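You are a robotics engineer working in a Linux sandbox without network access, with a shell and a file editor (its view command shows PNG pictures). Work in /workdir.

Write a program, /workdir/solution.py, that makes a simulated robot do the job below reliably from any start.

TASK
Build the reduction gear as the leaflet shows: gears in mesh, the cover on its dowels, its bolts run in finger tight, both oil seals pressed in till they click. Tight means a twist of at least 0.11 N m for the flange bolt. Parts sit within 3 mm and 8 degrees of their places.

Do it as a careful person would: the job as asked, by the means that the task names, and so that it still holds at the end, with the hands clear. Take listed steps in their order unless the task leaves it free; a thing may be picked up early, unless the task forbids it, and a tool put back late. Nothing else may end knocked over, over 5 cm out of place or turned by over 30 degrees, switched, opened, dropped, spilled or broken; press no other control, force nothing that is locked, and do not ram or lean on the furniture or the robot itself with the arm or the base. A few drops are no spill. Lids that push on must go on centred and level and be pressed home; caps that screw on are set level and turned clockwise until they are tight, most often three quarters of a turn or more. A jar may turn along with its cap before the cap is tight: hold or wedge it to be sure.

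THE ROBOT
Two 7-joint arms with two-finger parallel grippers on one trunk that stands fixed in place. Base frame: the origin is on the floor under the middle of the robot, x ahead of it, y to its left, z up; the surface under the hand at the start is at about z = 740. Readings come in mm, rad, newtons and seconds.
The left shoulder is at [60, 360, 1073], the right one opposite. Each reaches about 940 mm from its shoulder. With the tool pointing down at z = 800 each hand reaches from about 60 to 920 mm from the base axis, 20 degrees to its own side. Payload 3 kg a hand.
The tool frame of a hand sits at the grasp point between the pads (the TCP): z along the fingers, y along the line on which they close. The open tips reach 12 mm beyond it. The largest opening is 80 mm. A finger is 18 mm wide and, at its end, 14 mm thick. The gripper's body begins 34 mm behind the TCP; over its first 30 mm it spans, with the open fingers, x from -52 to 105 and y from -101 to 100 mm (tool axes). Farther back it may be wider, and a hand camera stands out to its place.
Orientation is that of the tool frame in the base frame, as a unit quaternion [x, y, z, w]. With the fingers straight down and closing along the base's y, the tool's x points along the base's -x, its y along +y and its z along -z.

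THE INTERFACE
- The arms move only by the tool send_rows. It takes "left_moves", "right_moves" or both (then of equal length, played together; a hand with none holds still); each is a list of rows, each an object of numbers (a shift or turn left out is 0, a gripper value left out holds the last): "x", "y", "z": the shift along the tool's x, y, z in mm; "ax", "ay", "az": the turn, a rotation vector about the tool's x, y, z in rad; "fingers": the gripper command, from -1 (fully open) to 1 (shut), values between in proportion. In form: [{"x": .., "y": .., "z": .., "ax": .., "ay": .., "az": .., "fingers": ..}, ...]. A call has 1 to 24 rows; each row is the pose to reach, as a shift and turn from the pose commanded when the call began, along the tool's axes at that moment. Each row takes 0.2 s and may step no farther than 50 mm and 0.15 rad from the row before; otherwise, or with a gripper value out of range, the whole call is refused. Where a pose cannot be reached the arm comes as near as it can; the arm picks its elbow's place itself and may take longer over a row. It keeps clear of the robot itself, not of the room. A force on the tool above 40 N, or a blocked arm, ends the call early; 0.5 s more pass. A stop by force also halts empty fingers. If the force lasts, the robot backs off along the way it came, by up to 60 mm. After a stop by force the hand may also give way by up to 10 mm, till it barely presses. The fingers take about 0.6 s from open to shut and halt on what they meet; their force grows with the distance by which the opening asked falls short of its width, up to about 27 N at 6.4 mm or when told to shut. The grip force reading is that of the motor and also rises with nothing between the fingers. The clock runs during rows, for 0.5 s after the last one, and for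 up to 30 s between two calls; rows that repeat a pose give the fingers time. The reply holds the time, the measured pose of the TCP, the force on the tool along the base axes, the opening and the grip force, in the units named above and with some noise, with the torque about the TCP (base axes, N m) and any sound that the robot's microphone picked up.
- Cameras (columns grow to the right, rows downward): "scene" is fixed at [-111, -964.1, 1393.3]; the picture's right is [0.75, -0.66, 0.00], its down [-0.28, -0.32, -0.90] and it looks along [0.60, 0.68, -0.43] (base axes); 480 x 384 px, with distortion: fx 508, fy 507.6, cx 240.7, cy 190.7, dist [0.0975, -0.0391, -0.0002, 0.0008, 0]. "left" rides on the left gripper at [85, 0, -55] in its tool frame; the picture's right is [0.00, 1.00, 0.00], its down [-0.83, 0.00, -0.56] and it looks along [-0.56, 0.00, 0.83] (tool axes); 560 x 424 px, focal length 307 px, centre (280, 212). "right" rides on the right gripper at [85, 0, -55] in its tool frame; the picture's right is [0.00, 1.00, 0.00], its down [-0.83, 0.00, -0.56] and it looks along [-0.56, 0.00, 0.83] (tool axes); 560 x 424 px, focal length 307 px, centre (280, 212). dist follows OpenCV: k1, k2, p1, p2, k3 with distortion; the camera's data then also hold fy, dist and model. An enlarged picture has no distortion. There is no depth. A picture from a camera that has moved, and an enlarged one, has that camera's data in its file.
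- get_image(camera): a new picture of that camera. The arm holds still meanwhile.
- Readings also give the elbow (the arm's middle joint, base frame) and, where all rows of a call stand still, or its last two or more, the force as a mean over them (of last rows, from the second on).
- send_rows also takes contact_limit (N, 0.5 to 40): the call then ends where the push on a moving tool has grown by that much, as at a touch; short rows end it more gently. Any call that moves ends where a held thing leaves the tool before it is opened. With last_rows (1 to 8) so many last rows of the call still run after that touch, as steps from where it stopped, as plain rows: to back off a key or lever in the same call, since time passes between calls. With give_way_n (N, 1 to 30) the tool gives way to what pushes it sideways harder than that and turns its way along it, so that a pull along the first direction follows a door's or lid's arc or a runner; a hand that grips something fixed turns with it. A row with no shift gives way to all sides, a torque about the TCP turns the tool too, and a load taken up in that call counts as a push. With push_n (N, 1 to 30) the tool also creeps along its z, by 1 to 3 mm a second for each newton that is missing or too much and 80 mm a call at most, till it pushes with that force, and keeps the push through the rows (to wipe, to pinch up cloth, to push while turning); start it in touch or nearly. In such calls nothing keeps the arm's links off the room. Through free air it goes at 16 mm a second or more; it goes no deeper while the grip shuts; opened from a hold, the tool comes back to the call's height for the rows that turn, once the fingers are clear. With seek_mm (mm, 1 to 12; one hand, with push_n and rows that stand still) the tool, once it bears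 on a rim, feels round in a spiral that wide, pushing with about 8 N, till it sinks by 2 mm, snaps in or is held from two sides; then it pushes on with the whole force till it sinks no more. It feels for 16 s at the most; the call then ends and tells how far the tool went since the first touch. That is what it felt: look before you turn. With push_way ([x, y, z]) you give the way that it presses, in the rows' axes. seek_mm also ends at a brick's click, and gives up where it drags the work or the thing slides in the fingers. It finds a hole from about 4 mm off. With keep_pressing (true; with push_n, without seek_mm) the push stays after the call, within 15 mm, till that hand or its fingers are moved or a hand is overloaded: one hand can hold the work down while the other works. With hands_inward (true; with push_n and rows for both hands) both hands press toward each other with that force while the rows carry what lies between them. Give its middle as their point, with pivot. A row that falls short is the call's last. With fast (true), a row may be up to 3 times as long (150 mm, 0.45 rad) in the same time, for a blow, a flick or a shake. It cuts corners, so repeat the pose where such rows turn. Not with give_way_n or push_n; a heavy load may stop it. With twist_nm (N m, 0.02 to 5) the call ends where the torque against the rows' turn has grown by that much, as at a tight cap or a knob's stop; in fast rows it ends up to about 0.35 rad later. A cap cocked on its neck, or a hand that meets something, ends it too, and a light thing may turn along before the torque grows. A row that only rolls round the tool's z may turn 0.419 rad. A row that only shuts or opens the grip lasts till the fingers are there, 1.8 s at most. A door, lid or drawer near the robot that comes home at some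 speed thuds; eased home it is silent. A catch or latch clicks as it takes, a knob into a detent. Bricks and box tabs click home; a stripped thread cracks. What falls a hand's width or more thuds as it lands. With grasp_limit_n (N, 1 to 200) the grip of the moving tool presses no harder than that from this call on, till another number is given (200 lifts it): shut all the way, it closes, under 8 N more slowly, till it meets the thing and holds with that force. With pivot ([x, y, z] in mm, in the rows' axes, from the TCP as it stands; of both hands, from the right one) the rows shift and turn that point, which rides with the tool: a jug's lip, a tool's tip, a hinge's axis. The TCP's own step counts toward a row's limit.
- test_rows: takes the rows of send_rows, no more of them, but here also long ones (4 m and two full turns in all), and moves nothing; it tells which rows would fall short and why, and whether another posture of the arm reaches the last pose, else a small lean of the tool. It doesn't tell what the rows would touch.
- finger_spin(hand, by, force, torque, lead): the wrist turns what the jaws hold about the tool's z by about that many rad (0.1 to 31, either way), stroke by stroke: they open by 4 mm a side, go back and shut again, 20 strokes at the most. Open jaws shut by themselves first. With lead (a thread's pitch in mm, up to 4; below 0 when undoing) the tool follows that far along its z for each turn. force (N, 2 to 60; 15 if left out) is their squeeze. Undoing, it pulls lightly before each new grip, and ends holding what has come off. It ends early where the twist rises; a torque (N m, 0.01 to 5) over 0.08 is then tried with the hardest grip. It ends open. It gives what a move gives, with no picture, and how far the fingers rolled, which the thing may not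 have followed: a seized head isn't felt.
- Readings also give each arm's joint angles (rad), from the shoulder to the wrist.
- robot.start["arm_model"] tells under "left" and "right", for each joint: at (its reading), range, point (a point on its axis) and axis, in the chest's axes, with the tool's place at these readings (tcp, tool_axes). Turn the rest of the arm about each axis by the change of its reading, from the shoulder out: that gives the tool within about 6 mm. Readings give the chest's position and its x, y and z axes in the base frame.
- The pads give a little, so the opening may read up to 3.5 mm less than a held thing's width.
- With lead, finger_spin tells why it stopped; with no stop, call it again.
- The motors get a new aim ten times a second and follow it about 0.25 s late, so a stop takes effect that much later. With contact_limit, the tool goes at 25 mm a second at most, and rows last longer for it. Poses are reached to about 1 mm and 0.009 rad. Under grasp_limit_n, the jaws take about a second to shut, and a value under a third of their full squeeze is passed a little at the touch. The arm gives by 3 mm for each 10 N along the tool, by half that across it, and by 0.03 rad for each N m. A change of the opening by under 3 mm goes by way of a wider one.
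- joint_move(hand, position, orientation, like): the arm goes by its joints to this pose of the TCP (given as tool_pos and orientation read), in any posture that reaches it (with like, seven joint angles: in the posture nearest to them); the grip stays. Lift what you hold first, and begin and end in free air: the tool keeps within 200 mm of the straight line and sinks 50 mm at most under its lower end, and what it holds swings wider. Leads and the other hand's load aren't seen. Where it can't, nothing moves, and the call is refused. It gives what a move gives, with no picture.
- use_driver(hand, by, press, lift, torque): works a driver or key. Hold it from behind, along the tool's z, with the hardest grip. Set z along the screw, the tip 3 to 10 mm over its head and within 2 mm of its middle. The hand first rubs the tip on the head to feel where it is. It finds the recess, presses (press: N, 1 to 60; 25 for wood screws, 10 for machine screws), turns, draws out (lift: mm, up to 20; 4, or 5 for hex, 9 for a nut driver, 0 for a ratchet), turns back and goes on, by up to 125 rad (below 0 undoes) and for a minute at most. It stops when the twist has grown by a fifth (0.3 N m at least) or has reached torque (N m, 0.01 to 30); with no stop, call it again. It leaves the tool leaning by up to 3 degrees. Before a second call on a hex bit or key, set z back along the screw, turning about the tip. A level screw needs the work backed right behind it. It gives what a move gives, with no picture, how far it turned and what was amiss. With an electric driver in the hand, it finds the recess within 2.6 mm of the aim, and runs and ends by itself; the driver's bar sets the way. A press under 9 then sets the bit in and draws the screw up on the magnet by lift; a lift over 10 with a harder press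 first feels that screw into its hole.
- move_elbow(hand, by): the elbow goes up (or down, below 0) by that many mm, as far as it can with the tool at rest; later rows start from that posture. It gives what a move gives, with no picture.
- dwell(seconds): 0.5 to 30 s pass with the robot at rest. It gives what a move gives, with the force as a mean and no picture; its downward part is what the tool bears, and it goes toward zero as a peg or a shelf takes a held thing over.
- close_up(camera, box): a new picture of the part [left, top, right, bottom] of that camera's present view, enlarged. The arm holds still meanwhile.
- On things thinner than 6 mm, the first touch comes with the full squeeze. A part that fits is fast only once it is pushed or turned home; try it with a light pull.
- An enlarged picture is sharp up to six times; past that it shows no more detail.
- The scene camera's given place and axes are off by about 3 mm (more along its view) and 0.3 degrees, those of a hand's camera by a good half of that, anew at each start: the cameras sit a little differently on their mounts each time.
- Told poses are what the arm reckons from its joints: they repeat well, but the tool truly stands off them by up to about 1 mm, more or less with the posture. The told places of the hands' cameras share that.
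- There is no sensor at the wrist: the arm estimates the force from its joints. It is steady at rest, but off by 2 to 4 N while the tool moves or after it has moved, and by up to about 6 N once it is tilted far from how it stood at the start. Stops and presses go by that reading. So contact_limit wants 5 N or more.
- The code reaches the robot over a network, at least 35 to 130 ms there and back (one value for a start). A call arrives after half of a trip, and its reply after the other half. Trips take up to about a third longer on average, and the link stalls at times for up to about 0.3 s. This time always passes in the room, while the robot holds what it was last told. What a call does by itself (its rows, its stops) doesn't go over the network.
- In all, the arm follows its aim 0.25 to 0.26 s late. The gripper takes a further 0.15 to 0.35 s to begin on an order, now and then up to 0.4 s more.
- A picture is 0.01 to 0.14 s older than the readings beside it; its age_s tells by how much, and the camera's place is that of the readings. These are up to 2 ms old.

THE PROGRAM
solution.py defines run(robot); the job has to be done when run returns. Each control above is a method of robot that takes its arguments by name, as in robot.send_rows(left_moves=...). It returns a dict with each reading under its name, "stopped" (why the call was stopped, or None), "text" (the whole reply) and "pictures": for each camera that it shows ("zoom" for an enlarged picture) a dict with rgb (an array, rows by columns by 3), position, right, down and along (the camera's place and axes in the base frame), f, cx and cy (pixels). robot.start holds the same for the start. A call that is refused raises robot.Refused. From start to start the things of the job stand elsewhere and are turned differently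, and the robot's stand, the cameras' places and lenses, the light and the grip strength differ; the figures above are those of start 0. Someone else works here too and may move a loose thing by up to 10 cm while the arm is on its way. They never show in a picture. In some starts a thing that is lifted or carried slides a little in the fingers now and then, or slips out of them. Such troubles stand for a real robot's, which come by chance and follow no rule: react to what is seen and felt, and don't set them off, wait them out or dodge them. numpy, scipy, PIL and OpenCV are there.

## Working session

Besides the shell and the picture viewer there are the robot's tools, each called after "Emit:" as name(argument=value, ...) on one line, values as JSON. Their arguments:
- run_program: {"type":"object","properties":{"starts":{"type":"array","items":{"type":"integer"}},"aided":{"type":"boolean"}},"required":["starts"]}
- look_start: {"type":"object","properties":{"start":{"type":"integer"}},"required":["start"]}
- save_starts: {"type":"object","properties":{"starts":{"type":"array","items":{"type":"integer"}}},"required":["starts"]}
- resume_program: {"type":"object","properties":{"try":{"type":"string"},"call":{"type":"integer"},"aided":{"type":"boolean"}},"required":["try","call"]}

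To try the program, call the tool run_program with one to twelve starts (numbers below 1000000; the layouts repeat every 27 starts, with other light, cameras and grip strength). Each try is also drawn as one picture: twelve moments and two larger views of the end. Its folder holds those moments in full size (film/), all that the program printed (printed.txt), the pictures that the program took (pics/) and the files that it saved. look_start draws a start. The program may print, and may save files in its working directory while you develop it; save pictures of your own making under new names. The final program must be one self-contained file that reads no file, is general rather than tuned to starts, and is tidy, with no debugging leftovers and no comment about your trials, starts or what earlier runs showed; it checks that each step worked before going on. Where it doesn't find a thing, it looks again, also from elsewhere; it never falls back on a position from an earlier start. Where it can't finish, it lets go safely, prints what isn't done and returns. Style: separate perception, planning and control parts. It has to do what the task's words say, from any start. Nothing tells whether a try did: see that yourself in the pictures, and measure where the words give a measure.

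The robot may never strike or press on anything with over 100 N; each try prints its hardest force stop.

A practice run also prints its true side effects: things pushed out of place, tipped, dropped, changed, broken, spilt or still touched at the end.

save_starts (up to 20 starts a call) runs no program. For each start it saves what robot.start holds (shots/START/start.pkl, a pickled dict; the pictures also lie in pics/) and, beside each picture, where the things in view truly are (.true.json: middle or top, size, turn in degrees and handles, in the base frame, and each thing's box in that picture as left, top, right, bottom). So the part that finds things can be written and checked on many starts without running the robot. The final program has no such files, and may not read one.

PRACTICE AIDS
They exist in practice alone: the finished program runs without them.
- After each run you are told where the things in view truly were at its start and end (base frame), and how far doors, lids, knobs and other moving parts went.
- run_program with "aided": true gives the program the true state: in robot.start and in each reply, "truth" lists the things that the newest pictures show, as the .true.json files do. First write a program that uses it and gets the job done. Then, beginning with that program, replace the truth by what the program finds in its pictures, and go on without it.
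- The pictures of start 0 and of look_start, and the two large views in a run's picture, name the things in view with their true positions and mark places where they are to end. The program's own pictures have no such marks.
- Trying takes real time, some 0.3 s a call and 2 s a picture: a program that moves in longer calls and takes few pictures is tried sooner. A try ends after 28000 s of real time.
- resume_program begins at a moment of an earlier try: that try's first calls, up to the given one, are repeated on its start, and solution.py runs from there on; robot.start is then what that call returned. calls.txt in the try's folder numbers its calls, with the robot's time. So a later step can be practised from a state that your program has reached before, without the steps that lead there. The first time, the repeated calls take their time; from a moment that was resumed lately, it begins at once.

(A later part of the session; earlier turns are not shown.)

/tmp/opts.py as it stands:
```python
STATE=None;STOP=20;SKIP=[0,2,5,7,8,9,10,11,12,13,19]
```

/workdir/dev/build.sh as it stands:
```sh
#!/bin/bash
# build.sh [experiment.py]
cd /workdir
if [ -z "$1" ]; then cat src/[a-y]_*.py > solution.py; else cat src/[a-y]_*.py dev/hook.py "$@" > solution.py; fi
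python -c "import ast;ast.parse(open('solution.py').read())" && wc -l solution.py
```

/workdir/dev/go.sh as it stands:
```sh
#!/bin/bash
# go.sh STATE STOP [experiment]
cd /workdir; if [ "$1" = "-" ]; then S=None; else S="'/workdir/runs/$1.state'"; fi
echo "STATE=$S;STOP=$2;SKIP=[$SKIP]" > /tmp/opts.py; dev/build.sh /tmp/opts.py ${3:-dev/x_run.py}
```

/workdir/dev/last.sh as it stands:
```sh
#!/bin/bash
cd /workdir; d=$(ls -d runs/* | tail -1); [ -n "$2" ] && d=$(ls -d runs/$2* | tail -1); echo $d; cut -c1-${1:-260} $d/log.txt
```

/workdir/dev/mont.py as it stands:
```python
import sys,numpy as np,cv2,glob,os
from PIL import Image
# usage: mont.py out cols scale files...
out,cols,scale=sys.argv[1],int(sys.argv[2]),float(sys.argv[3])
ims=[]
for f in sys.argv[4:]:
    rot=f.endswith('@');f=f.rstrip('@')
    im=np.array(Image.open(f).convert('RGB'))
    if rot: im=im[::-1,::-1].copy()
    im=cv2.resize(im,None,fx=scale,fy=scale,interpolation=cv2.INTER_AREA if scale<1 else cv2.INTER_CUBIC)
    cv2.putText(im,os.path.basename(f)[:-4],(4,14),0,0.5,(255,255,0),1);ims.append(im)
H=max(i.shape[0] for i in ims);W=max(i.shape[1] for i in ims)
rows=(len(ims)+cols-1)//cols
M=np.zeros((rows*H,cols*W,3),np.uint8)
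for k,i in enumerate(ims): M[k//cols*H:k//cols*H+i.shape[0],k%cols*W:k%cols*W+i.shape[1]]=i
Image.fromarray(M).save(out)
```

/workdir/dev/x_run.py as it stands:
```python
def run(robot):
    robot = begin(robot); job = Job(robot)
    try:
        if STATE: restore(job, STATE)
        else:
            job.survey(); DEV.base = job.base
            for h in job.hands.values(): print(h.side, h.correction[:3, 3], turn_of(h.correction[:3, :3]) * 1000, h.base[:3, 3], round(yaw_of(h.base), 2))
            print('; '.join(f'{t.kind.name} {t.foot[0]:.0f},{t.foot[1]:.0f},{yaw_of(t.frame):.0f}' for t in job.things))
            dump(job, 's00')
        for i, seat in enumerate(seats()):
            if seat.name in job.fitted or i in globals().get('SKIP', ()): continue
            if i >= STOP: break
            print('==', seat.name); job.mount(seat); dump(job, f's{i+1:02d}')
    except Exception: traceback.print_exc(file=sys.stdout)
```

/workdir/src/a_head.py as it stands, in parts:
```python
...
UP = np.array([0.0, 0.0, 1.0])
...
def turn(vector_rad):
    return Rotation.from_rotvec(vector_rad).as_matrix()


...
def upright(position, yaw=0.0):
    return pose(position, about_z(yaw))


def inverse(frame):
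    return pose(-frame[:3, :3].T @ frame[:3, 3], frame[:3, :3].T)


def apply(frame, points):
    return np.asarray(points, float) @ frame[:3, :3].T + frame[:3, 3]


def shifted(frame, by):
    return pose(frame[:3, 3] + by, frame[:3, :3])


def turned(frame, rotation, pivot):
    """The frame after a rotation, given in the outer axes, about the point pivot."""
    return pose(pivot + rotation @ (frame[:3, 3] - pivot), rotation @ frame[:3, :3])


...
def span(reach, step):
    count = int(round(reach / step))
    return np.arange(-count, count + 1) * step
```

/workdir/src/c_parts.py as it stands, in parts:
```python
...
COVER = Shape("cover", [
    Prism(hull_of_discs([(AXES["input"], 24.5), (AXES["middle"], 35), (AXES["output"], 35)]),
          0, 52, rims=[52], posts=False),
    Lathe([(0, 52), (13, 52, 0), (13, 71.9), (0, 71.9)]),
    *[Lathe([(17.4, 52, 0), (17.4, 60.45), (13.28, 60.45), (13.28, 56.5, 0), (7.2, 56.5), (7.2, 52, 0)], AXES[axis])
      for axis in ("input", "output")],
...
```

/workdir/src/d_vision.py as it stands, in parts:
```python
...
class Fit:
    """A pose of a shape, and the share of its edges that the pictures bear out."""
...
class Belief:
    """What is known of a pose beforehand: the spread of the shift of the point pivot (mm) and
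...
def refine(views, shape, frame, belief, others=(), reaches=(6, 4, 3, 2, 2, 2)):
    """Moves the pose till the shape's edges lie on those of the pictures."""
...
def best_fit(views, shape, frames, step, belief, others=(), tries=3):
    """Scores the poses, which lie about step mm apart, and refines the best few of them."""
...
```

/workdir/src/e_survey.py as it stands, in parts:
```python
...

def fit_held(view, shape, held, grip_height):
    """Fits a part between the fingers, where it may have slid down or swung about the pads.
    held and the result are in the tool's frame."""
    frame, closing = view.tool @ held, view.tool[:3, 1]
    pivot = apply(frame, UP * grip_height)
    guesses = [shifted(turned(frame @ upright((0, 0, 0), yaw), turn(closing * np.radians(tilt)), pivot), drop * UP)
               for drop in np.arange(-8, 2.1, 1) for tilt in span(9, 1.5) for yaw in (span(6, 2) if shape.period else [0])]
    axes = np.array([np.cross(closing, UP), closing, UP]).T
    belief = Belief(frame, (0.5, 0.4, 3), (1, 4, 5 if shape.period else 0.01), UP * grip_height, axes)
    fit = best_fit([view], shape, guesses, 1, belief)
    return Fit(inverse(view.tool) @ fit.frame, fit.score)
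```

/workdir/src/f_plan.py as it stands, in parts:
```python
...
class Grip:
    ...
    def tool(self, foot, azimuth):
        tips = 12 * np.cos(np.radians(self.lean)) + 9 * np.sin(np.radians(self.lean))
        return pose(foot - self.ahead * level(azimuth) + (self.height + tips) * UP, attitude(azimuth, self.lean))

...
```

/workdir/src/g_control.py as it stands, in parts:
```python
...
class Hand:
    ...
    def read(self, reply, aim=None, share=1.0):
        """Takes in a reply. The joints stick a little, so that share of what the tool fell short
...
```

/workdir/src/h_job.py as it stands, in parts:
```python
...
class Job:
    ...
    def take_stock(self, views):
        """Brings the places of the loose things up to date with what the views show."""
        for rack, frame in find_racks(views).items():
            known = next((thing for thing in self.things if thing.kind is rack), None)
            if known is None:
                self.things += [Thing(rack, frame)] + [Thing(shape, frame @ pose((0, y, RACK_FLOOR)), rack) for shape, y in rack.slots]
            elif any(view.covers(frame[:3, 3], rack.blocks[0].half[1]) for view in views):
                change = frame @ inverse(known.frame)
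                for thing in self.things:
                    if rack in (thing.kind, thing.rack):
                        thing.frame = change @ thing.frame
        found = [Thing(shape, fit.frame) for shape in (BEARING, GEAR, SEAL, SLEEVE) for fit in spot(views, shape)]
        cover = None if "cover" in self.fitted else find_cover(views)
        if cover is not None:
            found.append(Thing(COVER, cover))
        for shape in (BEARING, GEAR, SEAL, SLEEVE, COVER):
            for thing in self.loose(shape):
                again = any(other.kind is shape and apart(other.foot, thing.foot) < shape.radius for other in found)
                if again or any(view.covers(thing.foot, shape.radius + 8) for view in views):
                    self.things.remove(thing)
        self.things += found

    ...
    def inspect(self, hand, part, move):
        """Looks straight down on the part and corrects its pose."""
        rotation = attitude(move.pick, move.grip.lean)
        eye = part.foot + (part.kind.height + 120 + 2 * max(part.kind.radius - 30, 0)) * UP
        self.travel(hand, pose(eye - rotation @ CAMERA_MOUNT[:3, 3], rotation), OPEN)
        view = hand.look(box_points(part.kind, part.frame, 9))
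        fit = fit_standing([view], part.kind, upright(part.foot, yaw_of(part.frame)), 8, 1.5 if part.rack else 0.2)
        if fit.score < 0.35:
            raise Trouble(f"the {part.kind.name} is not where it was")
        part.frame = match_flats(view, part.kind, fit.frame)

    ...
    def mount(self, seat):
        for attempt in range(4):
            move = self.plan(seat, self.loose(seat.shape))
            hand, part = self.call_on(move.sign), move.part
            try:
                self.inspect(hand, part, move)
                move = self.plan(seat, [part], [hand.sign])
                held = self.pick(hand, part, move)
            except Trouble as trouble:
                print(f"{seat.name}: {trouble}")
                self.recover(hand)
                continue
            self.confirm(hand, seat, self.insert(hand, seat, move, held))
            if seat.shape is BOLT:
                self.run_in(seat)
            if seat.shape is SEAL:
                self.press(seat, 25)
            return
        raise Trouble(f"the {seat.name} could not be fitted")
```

```bash
cd /workdir; dev/last.sh 220 | tail -n +5
```

```text
base and its clamps 789,1,0; fixture 789,-4,0; leaflet 916,81,-3; bolt rack 705,-336,-30; bolt 729,-294,-30; bolt 705,-336,-30; bolt 681,-378,-30; dowel rack 685,-202,6; dowel 683,-181,6; dowel 687,-224,6; shaft rack 830
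STATE s00 call 41 t 77.1 wall 98
== lower output bearing
  v0043_1 standing bearing 0.87 [-170.23   63.25  -24.02] yaw -0.1 tilt [0.03 0.01]
  plan right strain 23.9 lean 15 pick 24 place 8
  46 lower err [-0.01  0.01 -0.03] F [0.1 0.9 1.3]
  47 gap 0 -> 30.4 gf 27.4 F [0.1 0.8 1. ]
  v0050_2 held bearing 0.82 moved [-0.06 -0.36  0.3 ] turned [-0.03  0.3   0.  ] gap 30.4
  v0051_3 refine base 0.96 [0.07 0.21 0.19] yaw 0.0 tilt [ 0.01 -0.01]
  55 lower err [-0.07  0.34 -0.04] F [-1.9 -1.1  0.4]
  56 gap 36.0 -> 36.3 gf 0.1 F [-1.8 -0.6  0.8]
  v0058_4 best bearing 0.82 [ -0.18 -38.24  -4.64] yaw -16.3 tilt [-0.09 -0.05]
STATE s02 call 59 t 101.5 wall 145
== left dowel
  v0061_5 standing dowel 0.82 [-106.56 -182.23  -19.98] yaw 5.9 tilt [-0.41 -0.49]
  plan right strain 27.3 lean 30 pick -0 place 12
  64 lower err [ 0.32 -0.02 -0.06] F [ 0.5 -0.2  0.6]
  65 gap 0 -> 7.0 gf 27.5 F [ 0.5 -0.1  0.6]
  v0068_6 held dowel 0.69 moved [-0.13 -0.27 -0.16] turned [ 0.78 -0.38 -0.  ] gap 7.0
  v0069_7 refine base 0.98 [ 0.03 -0.21 -0.11] yaw -0.0 tilt [-0.01 -0.  ]
  73 lower err [ 0.19 -0.22 -0.14] F [-0.7  0.9  1. ]
  74 gap 12.0 -> 12.1 gf 0.0 F [-0.7  0.8  0.9]
  v0076_8 best dowel 0.68 [ -0.11  71.43 -14.04] yaw 17.8 tilt [-0.39 -0.04]
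STATE s04 call 77 t 124.4 wall 191
== near dowel
  v0079_9 standing dowel 0.84 [-102.51 -225.61  -19.93] yaw 5.9 tilt [-0.68 -0.92]
  plan right strain 22.6 lean 18 pick -6 place -16
  82 lower err [0.31 0.04 0.25] F [ 0.5 -0.2  0.5]
  83 gap 0 -> 7.0 gf 26.9 F [0.3 0.1 0.7]
  v0086_10 held dowel 0.53 moved [-1.1  -0.35  0.52] turned [ 1.09  1.14 -0.  ] gap 7.0
  v0087_11 refine base 0.97 [-0.09  0.12  0.1 ] yaw -0.0 tilt [-0. -0.]
  91 lower err [0.71 0.26 0.36] F [ 0.4 -1.7  1.4]
  92 gap 12.0 -> 12.1 gf 0.0 F [-1.1 -0.4  0. ]
  v0094_12 best dowel 0.66 [-44.18 -19.87 -14.15] yaw -4.1 tilt [ 0.08 -0.15]
STATE s05 call 95 t 148.0 wall 238
== output shaft
  v0098_13 standing output shaft 0.52 [ 41.86 232.91 -19.58] yaw -10.5 tilt [ 0.09 -0.01]
  plan left strain 22.8 lean 16 pick 8 place -12
  101 lower err [0.11 0.65 0.01] F [1.  0.5 2. ]
  102 gap 0 -> 11.7 gf 26.3 F [1.1 0.9 1.1]
  v0105_14 held output shaft 0.68 moved [0.02 0.04 0.78] turned [ -0.44   0.   -14.87] gap 11.7
  v0106_15 refine bearing 0.76 [ -0.13 -38.04  -4.58] yaw -16.3 tilt [0.05 0.03]
  110 lower err [ 0.06 -0.13  0.13] F [0.7 0.7 0.3]
  111 gap 16.0 -> 15.6 gf 0.0 F [0.8 1.  0.8]
  v0113_16 best output shaft 0.69 [ -0.25 -38.49  -4.07] yaw -45.2 tilt [ 0.22 -0.07]
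STATE s07 call 114 t 175.5 wall 286
== cover
  v0117_17 standing cover 0.82 [  41.03 -239.72  -23.05] yaw 2.6 tilt [-0.01  0.01]
  plan right strain 28.8 lean 26 pick -39 place -42
  120 lower err [ 0.16 -0.15  0.29] F [-0.4  0.  -0.4]
  121 gap 0 -> 0.0 gf 20.8 F [-0.3  0.2 -0.4]
cover: the fingers did not close on the cover
  122 gap 6.0 -> 5.9 gf 0.1 F [-0.3  0.1 -0.4]
  v0131_18 best cover 0.77 [ 138.48 -253.11  -23.23] yaw 6.1 tilt [-0.14 -0.03]
  v0133_19 standing cover 0.03 [  47.01 -241.97  -22.94] yaw -1.0 tilt [-0.  0.]
cover: the cover is not where it was
  134 gap 80.0 -> 80.0 gf 0.1 F [-1.6 -0.1 -1.9]
  v0143_20 best cover 0.78 [ 138.29 -253.03  -23.23] yaw 6.2 tilt [-0.15 -0.01]
  straighten [ 1.37  0.38 -0.92  2.28  0.17  0.18 -2.75] [-0.18  0.18  0.09  2.22 -0.05  0.65 -2.94]
  v0147_21 standing cover 0.03 [  47.96 -245.2   -22.94] yaw -2.6 tilt [-0.  0.]
cover: the cover is not where it was
  148 gap 80.0 -> 80.0 gf 0.1 F [-0.9  0.2  0.3]
  v0157_22 best cover 0.76 [ 138.33 -252.82  -23.22] yaw 6.2 tilt [-0.14 -0.06]
  v0159_23 standing cover 0.03 [  46.94 -237.48  -22.94] yaw -2.0 tilt [-0. -0.]
cover: the cover is not where it was
  160 gap 80.0 -> 80.0 gf 0.0 F [-1.2  0.4 -1.5]
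  v0169_24 best cover 0.77 [ 138.41 -252.98  -23.18] yaw 6.2 tilt [-0.17 -0.02]
Traceback (most recent call last):
  File "solution.py", line 1642, in run
    print('==', seat.name); job.mount(seat); dump(job, f's{i+1:02d}')
                            ~~~~~~~~~^^^^^^
  File "solution.py", line 1526, in mount
    raise Trouble(f"the {seat.name} could not be fitted")
<run_path>.Trouble: the cover could not be fitted
```

```bash
cd /workdir; python dev/mont.py dev/a.png 4 0.8 runs/022_start0/{v0086_10,v0068_6,v0105_14,v0079_9}.jpg
```

```text
(no output)
```

View /workdir/dev/a.png

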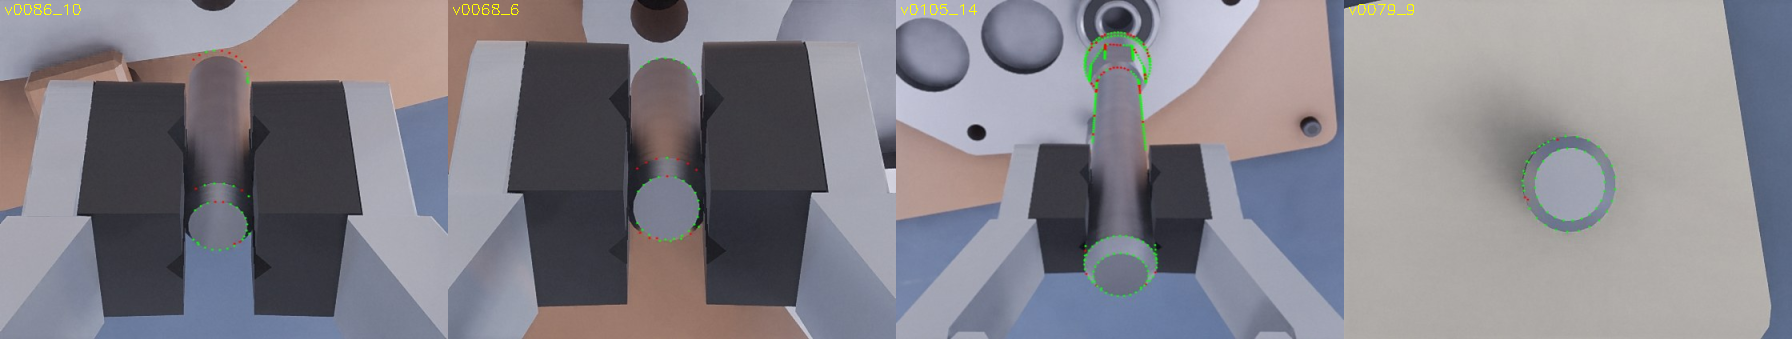

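```bash
cd /workdir; python - <<'E'
p='src/e_survey.py';s=open(p).read()
a=s.index("def fit_held(")
s=s[:a]+'''def fit_held(view, shape, held, grip_height):
    """Fits a part between the fingers: where it was gripped, unless the picture clearly shows that
    it slid down or swung about the pads. held and the result are in the tool's frame."""
    frame, closing = view.tool @ held, view.tool[:3, 1]
    pivot, axes = UP * grip_height, np.array([np.cross(closing, UP), closing, UP]).T
    spin = 5 if shape.period else 0.01
    still = refine([view], shape, frame, Belief(frame, (0.2, 0.4, 0.4), (0.5, 0.3, spin), pivot, axes), reaches=(4, 3, 2, 2, 2))
    guesses = [shifted(turned(frame @ upright((0, 0, 0), yaw), turn(closing * np.radians(tilt)), apply(frame, pivot)), drop * UP)
               for drop in np.arange(-8, 2.1, 1) for tilt in span(9, 1.5) for yaw in (span(6, 2) if shape.period else [0])]
    slid = best_fit([view], shape, guesses, 1, Belief(frame, (0.7, 0.4, 3), (1, 4, spin), pivot, axes))
    fit = slid if slid.score > still.score + 0.06 else still
    return Fit(inverse(view.tool) @ fit.frame, fit.score)
'''
open(p,'w').write(s)
p='src/h_job.py';s=open(p).read()
s=s.replace("8, 1.5 if part.rack else 0.2)","8)")
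s=s.replace("""                if again or any(""","""                if again or (shape is COVER and cover is not None) or any(""")
s=s.replace("""                print(f"{seat.name}: {trouble}")
""","""                print(f"{seat.name}: {trouble}")
                if part.rack is None:
                    self.things.remove(part)
""")
open(p,'w').write(s)
E
SKIP=0,2,5,7,8,9,10,11,12,13,19 dev/go.sh 022_start0/s07 20
```

```text
1646 solution.py
```

Emit:
resume_program(try="022_start0", call=114)

```text
start 0: the program ran to its end; ended at 201 s after 17 calls; force stops 0; side effects: none; picture: runs/023_start0/film.png
truly, at the start (base frame, mm): shaft bearing middle [620.0, 62.0, 745.0], turned -61.0 degrees; shaft bearing middle [682.0, 181.0, 745.0], turned -107.0 degrees; shaft bearing middle [765.0, 180.0, 745.0], turned -81.0 degrees; shaft bearing middle [700.0, 246.0, 745.0], turned -123.0 degrees; shaft bearing middle [587.0, 311.0, 745.0], turned -123.0 degrees; shaft bearing middle [625.0, 213.0, 745.0], turned -109.0 degrees; long pinion shaft middle [826.0, 296.0, 788.0], turned -86.0 degrees; short pinion shaft middle [835.0, 173.0, 771.0], turned -86.0 degrees; output shaft middle [830.0, 235.0, 788.0], turned -86.0 degrees; large gear middle [680.0, 426.0, 747.0], turned -55.0 degrees; large gear middle [858.0, 432.0, 747.0], turned -112.0 degrees; spacer sleeve middle [868.0, -373.0, 747.0], turned -71.0 degrees; gear cover middle [828.0, -247.0, 776.0], turned -88.0 degrees; dowel pin middle [683.0, -183.0, 758.0], turned -85.0 degrees; dowel pin middle [687.0, -226.0, 758.0], turned -85.0 degrees; flange bolt middle [729.0, -294.0, 779.0], turned -119.0 degrees
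truly, at the end (base frame, mm): shaft bearing middle [790.0, -38.0, 764.0], turned -77.0 degrees; shaft bearing middle [682.0, 181.0, 745.0], turned -107.0 degrees; shaft bearing middle [765.0, 180.0, 745.0], turned -81.0 degrees; shaft bearing middle [700.0, 246.0, 745.0], turned -123.0 degrees; shaft bearing middle [587.0, 311.0, 745.0], turned -123.0 degrees; shaft bearing middle [625.0, 213.0, 745.0], turned -109.0 degrees; long pinion shaft middle [826.0, 296.0, 788.0], turned -86.0 degrees; short pinion shaft middle [835.0, 173.0, 771.0], turned -86.0 degrees; output shaft middle [790.0, -38.0, 803.0], turned -105.0 degrees; large gear middle [680.0, 426.0, 747.0], turned -55.0 degrees; large gear middle [858.0, 432.0, 747.0], turned -112.0 degrees; spacer sleeve middle [868.0, -373.0, 747.0], turned -71.0 degrees; gear cover middle [926.0, -259.0, 776.0], turned -90.0 degrees; dowel pin middle [790.0, 71.0, 764.0], turned -72.0 degrees; dowel pin middle [746.0, -20.0, 764.0], turned -96.0 degrees; flange bolt middle [729.0, -294.0, 779.0], turned -119.0 degrees
```

```bash
cd /workdir; dev/last.sh 220 | head -90
```

```text
runs/023_start0
== cover
  v0117_0 standing cover 0.81 [  40.52 -240.7   -22.99] yaw 2.4 tilt [-0.02  0.03]
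  plan right strain 28.8 lean 26 pick -39 place -42
  120 lower err [0.01 0.   0.59] F [-0.2  0.1  0. ]
  121 gap 0 -> 0.0 gf 20.9 F [0.  0.1 0.1]
cover: the fingers did not close on the cover
  122 gap 6.0 -> 5.9 gf 0.0 F [-0.1 -0.1  0.1]
  v0131_1 best cover 0.78 [ 138.37 -253.78  -23.07] yaw 0.4 tilt [-0.17  0.01]
Traceback (most recent call last):
  File "solution.py", line 1645, in run
    print('==', seat.name); job.mount(seat); dump(job, f's{i+1:02d}')
                            ~~~~~~~~~^^^^^^
  File "solution.py", line 1511, in mount
    move = self.plan(seat, self.loose(seat.shape))
  File "solution.py", line 1335, in plan
    raise Trouble(f"no arm can bring the {seat.name} to its place")
<run_path>.Trouble: no arm can bring the cover to its place
```

```bash
cd /workdir; ls; wc -l src/*.py dev/*.py; cat src/a_head.py src/b_shapes.py src/c_parts.py
```

```text
dev
pics
runs
shots
solution.py
src
start0
   108 src/a_head.py
   191 src/b_shapes.py
    75 src/c_parts.py
   287 src/d_vision.py
   175 src/e_survey.py
   226 src/f_plan.py
   112 src/g_control.py
   355 src/h_job.py
    46 dev/base.py
    57 dev/base2.py
    45 dev/geo.py
   102 dev/hook.py
    48 dev/lib.py
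    30 dev/m_base.py
    32 dev/m_cal.py
    15 dev/m_leaf.py
    11 dev/m_mount.py
    22 dev/m_rack.py
    20 dev/m_side.py
     8 dev/m_side2.py
    18 dev/m_side3.py
    17 dev/m_starts.py
    16 dev/mont.py
    13 dev/montage.py
    13 dev/t_cal.py
    29 dev/t_dims.py
    17 dev/t_fit.py
    31 dev/t_plan.py
    19 dev/t_survey.py
    28 dev/x_lag.py
    10 dev/x_post.py
    14 dev/x_run.py
    13 dev/x_survey.py
  2203 total
"""Builds the two-stage reduction gear of the leaflet with two arms.

The file has five parts: geometry, the shapes of the parts, perception, planning, control,
and the job that uses them. Lengths are in mm, angles in degrees unless a name says rad.
A pose is a 4x4 matrix; a part's own frame sits in the middle of its foot, with z up its axis.
"""
from dataclasses import dataclass, field
from functools import cached_property, lru_cache
from itertools import product

import cv2
import numpy as np
from scipy.optimize import least_squares
from scipy.spatial.transform import Rotation

# ======================================================================================
# Geometry
# ======================================================================================

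UP = np.array([0.0, 0.0, 1.0])


def pose(position=(0, 0, 0), rotation=None):
    result = np.eye(4)
    result[:3, 3] = position
    if rotation is not None:
        result[:3, :3] = rotation
    return result


def turn(vector_rad):
    return Rotation.from_rotvec(vector_rad).as_matrix()


def turn_of(rotation):
    return Rotation.from_matrix(rotation).as_rotvec()


def about_z(angle):
    return turn(UP * np.radians(angle))


def upright(position, yaw=0.0):
    return pose(position, about_z(yaw))


def inverse(frame):
    return pose(-frame[:3, :3].T @ frame[:3, 3], frame[:3, :3].T)


def apply(frame, points):
    return np.asarray(points, float) @ frame[:3, :3].T + frame[:3, 3]


def shifted(frame, by):
    return pose(frame[:3, 3] + by, frame[:3, :3])


def turned(frame, rotation, pivot):
    """The frame after a rotation, given in the outer axes, about the point pivot."""
    return pose(pivot + rotation @ (frame[:3, 3] - pivot), rotation @ frame[:3, :3])


def unit(vectors):
    vectors = np.asarray(vectors, float)
    return vectors / np.maximum(np.linalg.norm(vectors, axis=-1, keepdims=True), 1e-12)


def wrap(angle, period=360.0):
    return (angle + period / 2) % period - period / 2


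def heading(vector):
    return float(np.degrees(np.arctan2(vector[1], vector[0])))


def yaw_of(frame):
    return heading(frame[:3, 0])


def tilt_of(frame):
    return float(np.degrees(np.arccos(np.clip(frame[2, 2], -1, 1))))


def level(angle):
    return np.array([np.cos(np.radians(angle)), np.sin(np.radians(angle)), 0.0])


def swing(start, end):
    """The shortest rotation that takes the direction start to the direction end."""
    axis = np.cross(unit(start), unit(end))
    return turn(unit(axis) * np.arctan2(np.linalg.norm(axis), unit(start) @ unit(end)))


def apart(a, b):
    """The level distance of two points."""
    return float(np.hypot(a[0] - b[0], a[1] - b[1]))


def corners_of(low, high):
    return np.array([(x, y, z) for x in (low[0], high[0]) for y in (low[1], high[1]) for z in (low[2], high[2])])


def span(reach, step):
    count = int(round(reach / step))
    return np.arange(-count, count + 1) * step


# ======================================================================================
# Shapes
# ======================================================================================

EDGE_STEP = 1.0
SKIN = 0.2


@dataclass
class Block:
    """An upright box with rounded corners and no bottom: the room that a thing takes up."""
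    half: tuple
    radius: float
    top: float
    at: tuple = (0.0, 0.0)

    @property
    def bounds(self):
        return (*np.subtract(self.at, self.half), 0), (*np.add(self.at, self.half), self.top)

    def outside(self, xy):
        """The level distance from its outline, below 0 within it."""
        excess = np.abs(xy - self.at) - self.half + self.radius
        return np.linalg.norm(np.maximum(excess, 0), axis=-1) + np.minimum(excess.max(axis=-1), 0) - self.radius

    def distance(self, points):
        side, above = self.outside(points[..., :2]), points[..., 2] - self.top
        return np.hypot(np.maximum(side, 0), np.maximum(above, 0)) + np.minimum(np.maximum(side, above), 0)


def disc(radius, top, at=(0.0, 0.0)):
    return Block((radius, radius), radius, top, tuple(at))


class Region:
    """A flat region with holes that answers which points lie well inside it."""

    CELL = 0.1

    def __init__(self, outline, holes=()):
        self.low = np.min(outline, axis=0) - 1.0
        size = np.ceil((np.max(outline, axis=0) + 1.0 - self.low) / self.CELL).astype(int)
        mask = np.zeros(size[::-1], np.uint8)
        for polygon, value in [(outline, 1)] + [(hole, 0) for hole in holes]:
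            cv2.fillPoly(mask, [np.round((polygon - self.low) / self.CELL).astype(np.int32)], value)
        self.mask = cv2.distanceTransform(mask, cv2.DIST_L2, 3) * self.CELL > SKIN + self.CELL

    def holds(self, u, v):
        column = np.clip((u - self.low[0]) / self.CELL + 0.5, 0, self.mask.shape[1] - 1)
        row = np.clip((v - self.low[1]) / self.CELL + 0.5, 0, self.mask.shape[0] - 1)
        return self.mask[row.astype(int), column.astype(int)]


def line_edge(start, end, step=EDGE_STEP):
    start, end = np.asarray(start, float), np.asarray(end, float)
    count = max(1, int(round(np.linalg.norm(end - start) / step)))
    shares = (np.arange(count)[:, None] + 0.5) / count
    return np.hstack([start + shares * (end - start), np.tile(unit(end - start), (count, 1))])


def ring_edge(at, radius, height):
    count = max(24, int(2 * np.pi * radius / EDGE_STEP))
    angle = (np.arange(count) + 0.5) * 2 * np.pi / count
    cos, sin = np.cos(angle), np.sin(angle)
    return np.stack([at[0] + radius * cos, at[1] + radius * sin, np.full(count, height),
                     -sin, cos, np.zeros(count)], axis=1)


class Lathe:
    """A turned solid. Its profile lists (radius, height) up the outside and down the bore;
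    a corner with a third entry of 0 shows no edge."""

    def __init__(self, profile, at=(0.0, 0.0)):
        self.at = np.array(at, float)
        self.profile = np.array([corner[:2] for corner in profile], float)
        self.marked = [len(corner) == 2 and corner[0] > 0 for corner in profile]
        section = self.profile.copy()
        section[section[:, 0] == 0, 0] = -1.0
        self.region = Region(section)
        radius, heights = self.profile[:, 0].max(), self.profile[:, 1]
        self.bounds = np.array([[*(self.at - radius), heights.min()],
                                [*(self.at + radius), heights.max()]])
        steps = {z for r, z in self.profile if r > self.profile[heights > z, 0].max(initial=-1) + 1.6}
        self.blocks = [disc(self.profile[heights >= z - 2, 0].max(), z, at) for z in sorted(steps)]

    def holds(self, points):
        radius = np.hypot(points[..., 0] - self.at[0], points[..., 1] - self.at[1])
        return self.region.holds(radius, points[..., 2])

    def edges(self, eye):
        found = [ring_edge(self.at, *corner)
                 for corner, marked in zip(self.profile, self.marked) if marked]
        toward = eye[:2] - self.at
        for (r0, z0), (r1, z1) in zip(self.profile[:-1], self.profile[1:]):
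            if r0 == r1 and z1 - z0 > 2 and 0 < r0 < 0.8 * np.linalg.norm(toward):
                spread = np.degrees(np.arccos(r0 / np.linalg.norm(toward)))
                for side in (-spread, spread):
                    x, y = self.at + r0 * level(heading(toward) + side)[:2]
                    found.append(line_edge((x, y, z0), (x, y, z1)))
        return found


class Prism:
    """An upright solid with a polygon for its outline, and perhaps one for a bore."""

    def __init__(self, outline, low, high, bore=None, rims=None, posts=True):
        polygons = [outline] + ([] if bore is None else [bore])
        self.region = Region(outline, polygons[1:])
        self.bounds = np.array([[*outline.min(axis=0), low], [*outline.max(axis=0), high]])
        half = np.ptp(outline, axis=0) / 2
        round_one = disc(np.linalg.norm(outline, axis=1).max(), high)
        self.blocks = [round_one if half[1] < 1.3 * half[0] else Block(half, half[0], high, self.bounds[0, :2] + half)]
        self.lines = []
        for polygon in polygons:
            for a, b in zip(polygon, np.roll(polygon, -1, axis=0)):
                self.lines += [line_edge((*a, z), (*b, z))
                               for z in ((low, high) if rims is None else rims)]
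                if posts:
                    self.lines.append(line_edge((*a, low), (*a, high), EDGE_STEP / 2))

    def holds(self, points):
        low, high = self.bounds[:, 2]
        return ((points[..., 2] > low + SKIN) & (points[..., 2] < high - SKIN)
                & self.region.holds(points[..., 0], points[..., 1]))

    def edges(self, eye):
        return self.lines


class Shape:
    """A part made of solids. period is the turn about its axis after which it looks the same
    (0 for a round part)."""

    def __init__(self, name, solids, period=0.0):
        self.name, self.solids, self.period = name, solids, period
        bounds = np.array([solid.bounds for solid in solids])
        self.low, self.high = bounds[:, 0].min(axis=0), bounds[:, 1].max(axis=0)
        self.height = self.high[2]
        self.radius = np.abs(bounds[:, :, :2]).max()
        self.blocks = [block for solid in solids for block in solid.blocks]

    def hides(self, points, eye):
        """Which of the points it hides from the eye; all is in its own frame."""
        rays = unit(eye - points)
        safe = np.where(np.abs(rays) < 1e-9, 1e-9, rays)
        hidden = np.zeros(len(points), bool)
        for solid in self.solids:
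            walls = (solid.bounds[:, None, :] - points) / safe
            enter = np.maximum(walls.min(axis=0).max(axis=1), 0.0)
            leave = walls.max(axis=0).min(axis=1)
            crossing = np.flatnonzero((leave > enter) & ~hidden)
            if len(crossing):
                length = (leave - enter)[crossing, None]
                shares = np.linspace(0, 1, int(np.clip(length.max() / 0.3, 8, 80))) ** 1.5
                along = enter[crossing, None] + length * shares
                samples = points[crossing, None] + along[..., None] * rays[crossing, None]
                hidden[crossing] = solid.holds(samples).any(axis=1)
        return hidden

    def edges(self, eye):
        """Points and directions of the edges that show from the eye."""
        edges = np.vstack([edge for solid in self.solids for edge in solid.edges(eye)])
        edges = edges[~self.hides(edges[:, :3], eye)]
        return edges[:, :3], edges[:, 3:]


@dataclass(eq=False)
class Furniture:
    """Something that only stands about; a rack has slots, each with the shape that it holds."""
    name: str
    blocks: list
    slots: tuple = ()


def hexagon(across_flats, first_corner=30.0):
    radius = across_flats / np.sqrt(3)
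    return np.array([radius * level(first_corner + 60 * k)[:2] for k in range(6)])


def cogs(count, flank):
    """The outline of a gear with a tooth on the x axis; flank lists (radius, half thickness)."""
    tooth = [(r, -w) for r, w in flank] + [(r, w) for r, w in flank[::-1]]
    return np.array([r * level(360 * k / count + np.degrees(w / r))[:2]
                     for k in range(count) for r, w in tooth])


def hull_of_discs(discs):
    points = np.vstack([ring_edge(at, radius, 0)[::3, :2] for at, radius in discs])
    return cv2.convexHull(points.astype(np.float32))[:, 0].astype(float)


TABLE = 740.0
BASE_HEIGHT = 24.0
POCKET_DEPTH = 5.0

# Places on the housing's base, seen from its middle pocket, with z = 0 on its face.
AXES = {"input": (0.0, 38.3), "middle": (0.0, 0.0), "output": (0.0, -38.3)}
DOWEL_HOLES = {"left": (0.0, 71.5), "near": (-44.0, -20.0)}
BOLT_HOLES = {"right": (0.0, -82.3), "near": (-37.5, 30.0), "far": (37.5, 30.0)}
GEAR_TEETH, PINION_TEETH = 26, 12

GEAR_OUTLINE = cogs(GEAR_TEETH, [(23.5, 1.75), (26.0, 1.3), (27.8, 0.5)])
PINION_OUTLINE = cogs(PINION_TEETH, [(9.5, 1.3), (12.0, 1.3), (13.8, 0.45)])

BASE = Shape("base", [Lathe([(r + 0.5, -3, 0), (r + 1.5, -1, 0), (r + 0.5, 0, 0), (r, 0), (r, -3, 0)], at)
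                      for places, r in ((AXES, 16.1), (DOWEL_HOLES, 4.05), (BOLT_HOLES, 4.05))
                      for at in places.values()], 360)
SLAB = Shape("face of the base", [Prism(hull_of_discs([((0, -20), 65), ((0, 20), 65)]), -BASE_HEIGHT, 0)])
BEARING = Shape("bearing", [Lathe([
    (15.3, 0, 0), (16, 0.8), (16, 9.25), (15.3, 10), (13.15, 9.25), (8.85, 9.25), (6.85, 10),
    (6.15, 9.25), (6.15, 0.8), (6.85, 0, 0)])])
GEAR = Shape("gear", [
    Prism(GEAR_OUTLINE, 0, 12, rims=[12], posts=False),
    Prism(hull_of_discs([((0, 0), 10.7)]), 12, 15, hexagon(14.4, 0), rims=[15], posts=False)], 180)
SLEEVE = Shape("sleeve", [Lathe([
    (8.9, 0.5), (8.9, 14.5), (8.5, 15), (6.65, 15), (6.25, 14.5), (6.25, 0.5)])])
SEAL = Shape("seal", [Lathe([
    (12.2, 0, 0), (13, 0.8), (13, 9.2), (12.2, 10), (7.45, 10), (6.6, 9.2), (6.6, 0.8)])])
DOWEL = Shape("dowel", [Lathe([(0, 0), (3, 0, 0), (4, 1.5), (4, 26.5), (3, 28), (0, 28)])])
BOLT = Shape("bolt", [
    Lathe([(0, 0), (3, 0, 0), (3.7, 1), (3.7, 58, 0), (8.6, 58, 0), (8.6, 59.2), (8.55, 60.2), (0, 60.2)]),
    Prism(hexagon(13), 60.2, 70, rims=[70])], 60)
JOURNAL = [(0, 0), (4.5, 0, 0), (6, 2), (6, 10, 0)]
OUTPUT_SHAFT = Shape("output shaft", [
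    Lathe(JOURNAL + [(10, 10), (10, 12.5), (6, 12.5, 0), (6, 25.5), (6, 85.8), (4.45, 87.8), (0, 87.8)]),
    Prism(hexagon(14, 0), 12.5, 22.5, rims=[12.5])], 60)
SHORT_PINION = Shape("short pinion shaft", [
    Lathe(JOURNAL + [(8, 10, 0), (8, 24.5, 0), (9.4, 24.5, 0), (9.4, 27.5), (6, 27.5, 0), (6, 41.2),
                     (6, 50.8), (4.45, 52.8), (0, 52.8)]),
    Prism(PINION_OUTLINE, 12.5, 24.5, posts=False),
    Prism(hexagon(14, 15), 27.5, 38)], 60)
LONG_PINION = Shape("long pinion shaft", [
    Lathe(JOURNAL + [(8.1, 10), (8.1, 42.5), (6, 42.5), (6, 85.8), (4.45, 87.8), (0, 87.8)]),
    Prism(PINION_OUTLINE, 27.5, 39.5, posts=False)], 30)
COVER = Shape("cover", [
    Prism(hull_of_discs([(AXES["input"], 24.5), (AXES["middle"], 35), (AXES["output"], 35)]),
          0, 52, rims=[52], posts=False),
    Lathe([(0, 52), (13, 52, 0), (13, 71.9), (0, 71.9)]),
    *[Lathe([(17.4, 52, 0), (17.4, 60.45), (13.28, 60.45), (13.28, 56.5, 0), (7.2, 56.5), (7.2, 52, 0)], AXES[axis])
      for axis in ("input", "output")],
    *[Lathe([(9.35, 0, 0), (9.35, 52), (4.55, 52), (4.55, 0, 0)], at) for at in BOLT_HOLES.values()],
    *[Lathe([(9.4, 0, 0), (9.4, 13.4), (4.35, 13.4), (4.35, 0, 0)], at) for at in DOWEL_HOLES.values()]], 360)
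TEETH = {GEAR: GEAR_TEETH, SHORT_PINION: PINION_TEETH, LONG_PINION: PINION_TEETH}
HEX_CORNER = {OUTPUT_SHAFT: 0.0, SHORT_PINION: 15.0}
FLATS = {GEAR: Shape("bore of the gear", [Prism(hexagon(14.4, 0), 12, 15, rims=[15], posts=False)], 60),
         SHORT_PINION: Shape("flats of the pinion", [SHORT_PINION.solids[2], Lathe([(0, 38), (6, 38, 0), (6, 51.8, 0), (0, 51.8)])], 60)}

FIXTURE = Furniture("fixture", [Block((84.5, 117.5), 5, 10.5)])
MOUNT = Furniture("base and its clamps", [
    Block((50, 60), 35, 0), Block((22, 90), 22, 0, (0, -5)),
    Block((15, 10), 3, 9, (-62, 2)), Block((15, 10), 3, 9, (60, -21))])
SHAFT_RACK = Furniture("shaft rack", [Block((25.5, 95.5), 4, 14)],
                       ((LONG_PINION, 62), (OUTPUT_SHAFT, 0), (SHORT_PINION, -62)))
BOLT_RACK = Furniture("bolt rack", [Block((22, 70), 4, 34)], ((BOLT, 48), (BOLT, 0), (BOLT, -48)))
DOWEL_RACK = Furniture("dowel rack", [Block((20, 40), 4, 12.5)], ((DOWEL, 22), (DOWEL, -22)))
RACKS = (BOLT_RACK, DOWEL_RACK, SHAFT_RACK)
RACK_FLOOR = 4.0
LEAFLET = Furniture("leaflet", [Block((100, 215), 0, top, (100 + 0.55 * (top - 20), 0)) for top in range(20, 290, 20)])


def finger_boxes(gap, margin=0.0):
    """The two fingers as boxes (low corner, high corner) in the tool's frame."""
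    boxes = [np.sort([(-half_x, side * (gap / 2 + inner), back), (half_x, side * (gap / 2 + outer), front)], axis=0)
             for half_x, inner, outer, back, front in ((9, 0, 14.5, -6, 12), (10.5, 6, 20.5, -16, -6), (11.5, 7, 26.5, -34, -16))
             for side in (-1, 1)]
    return [box + np.array([[-margin], [margin]]) for box in boxes]
```

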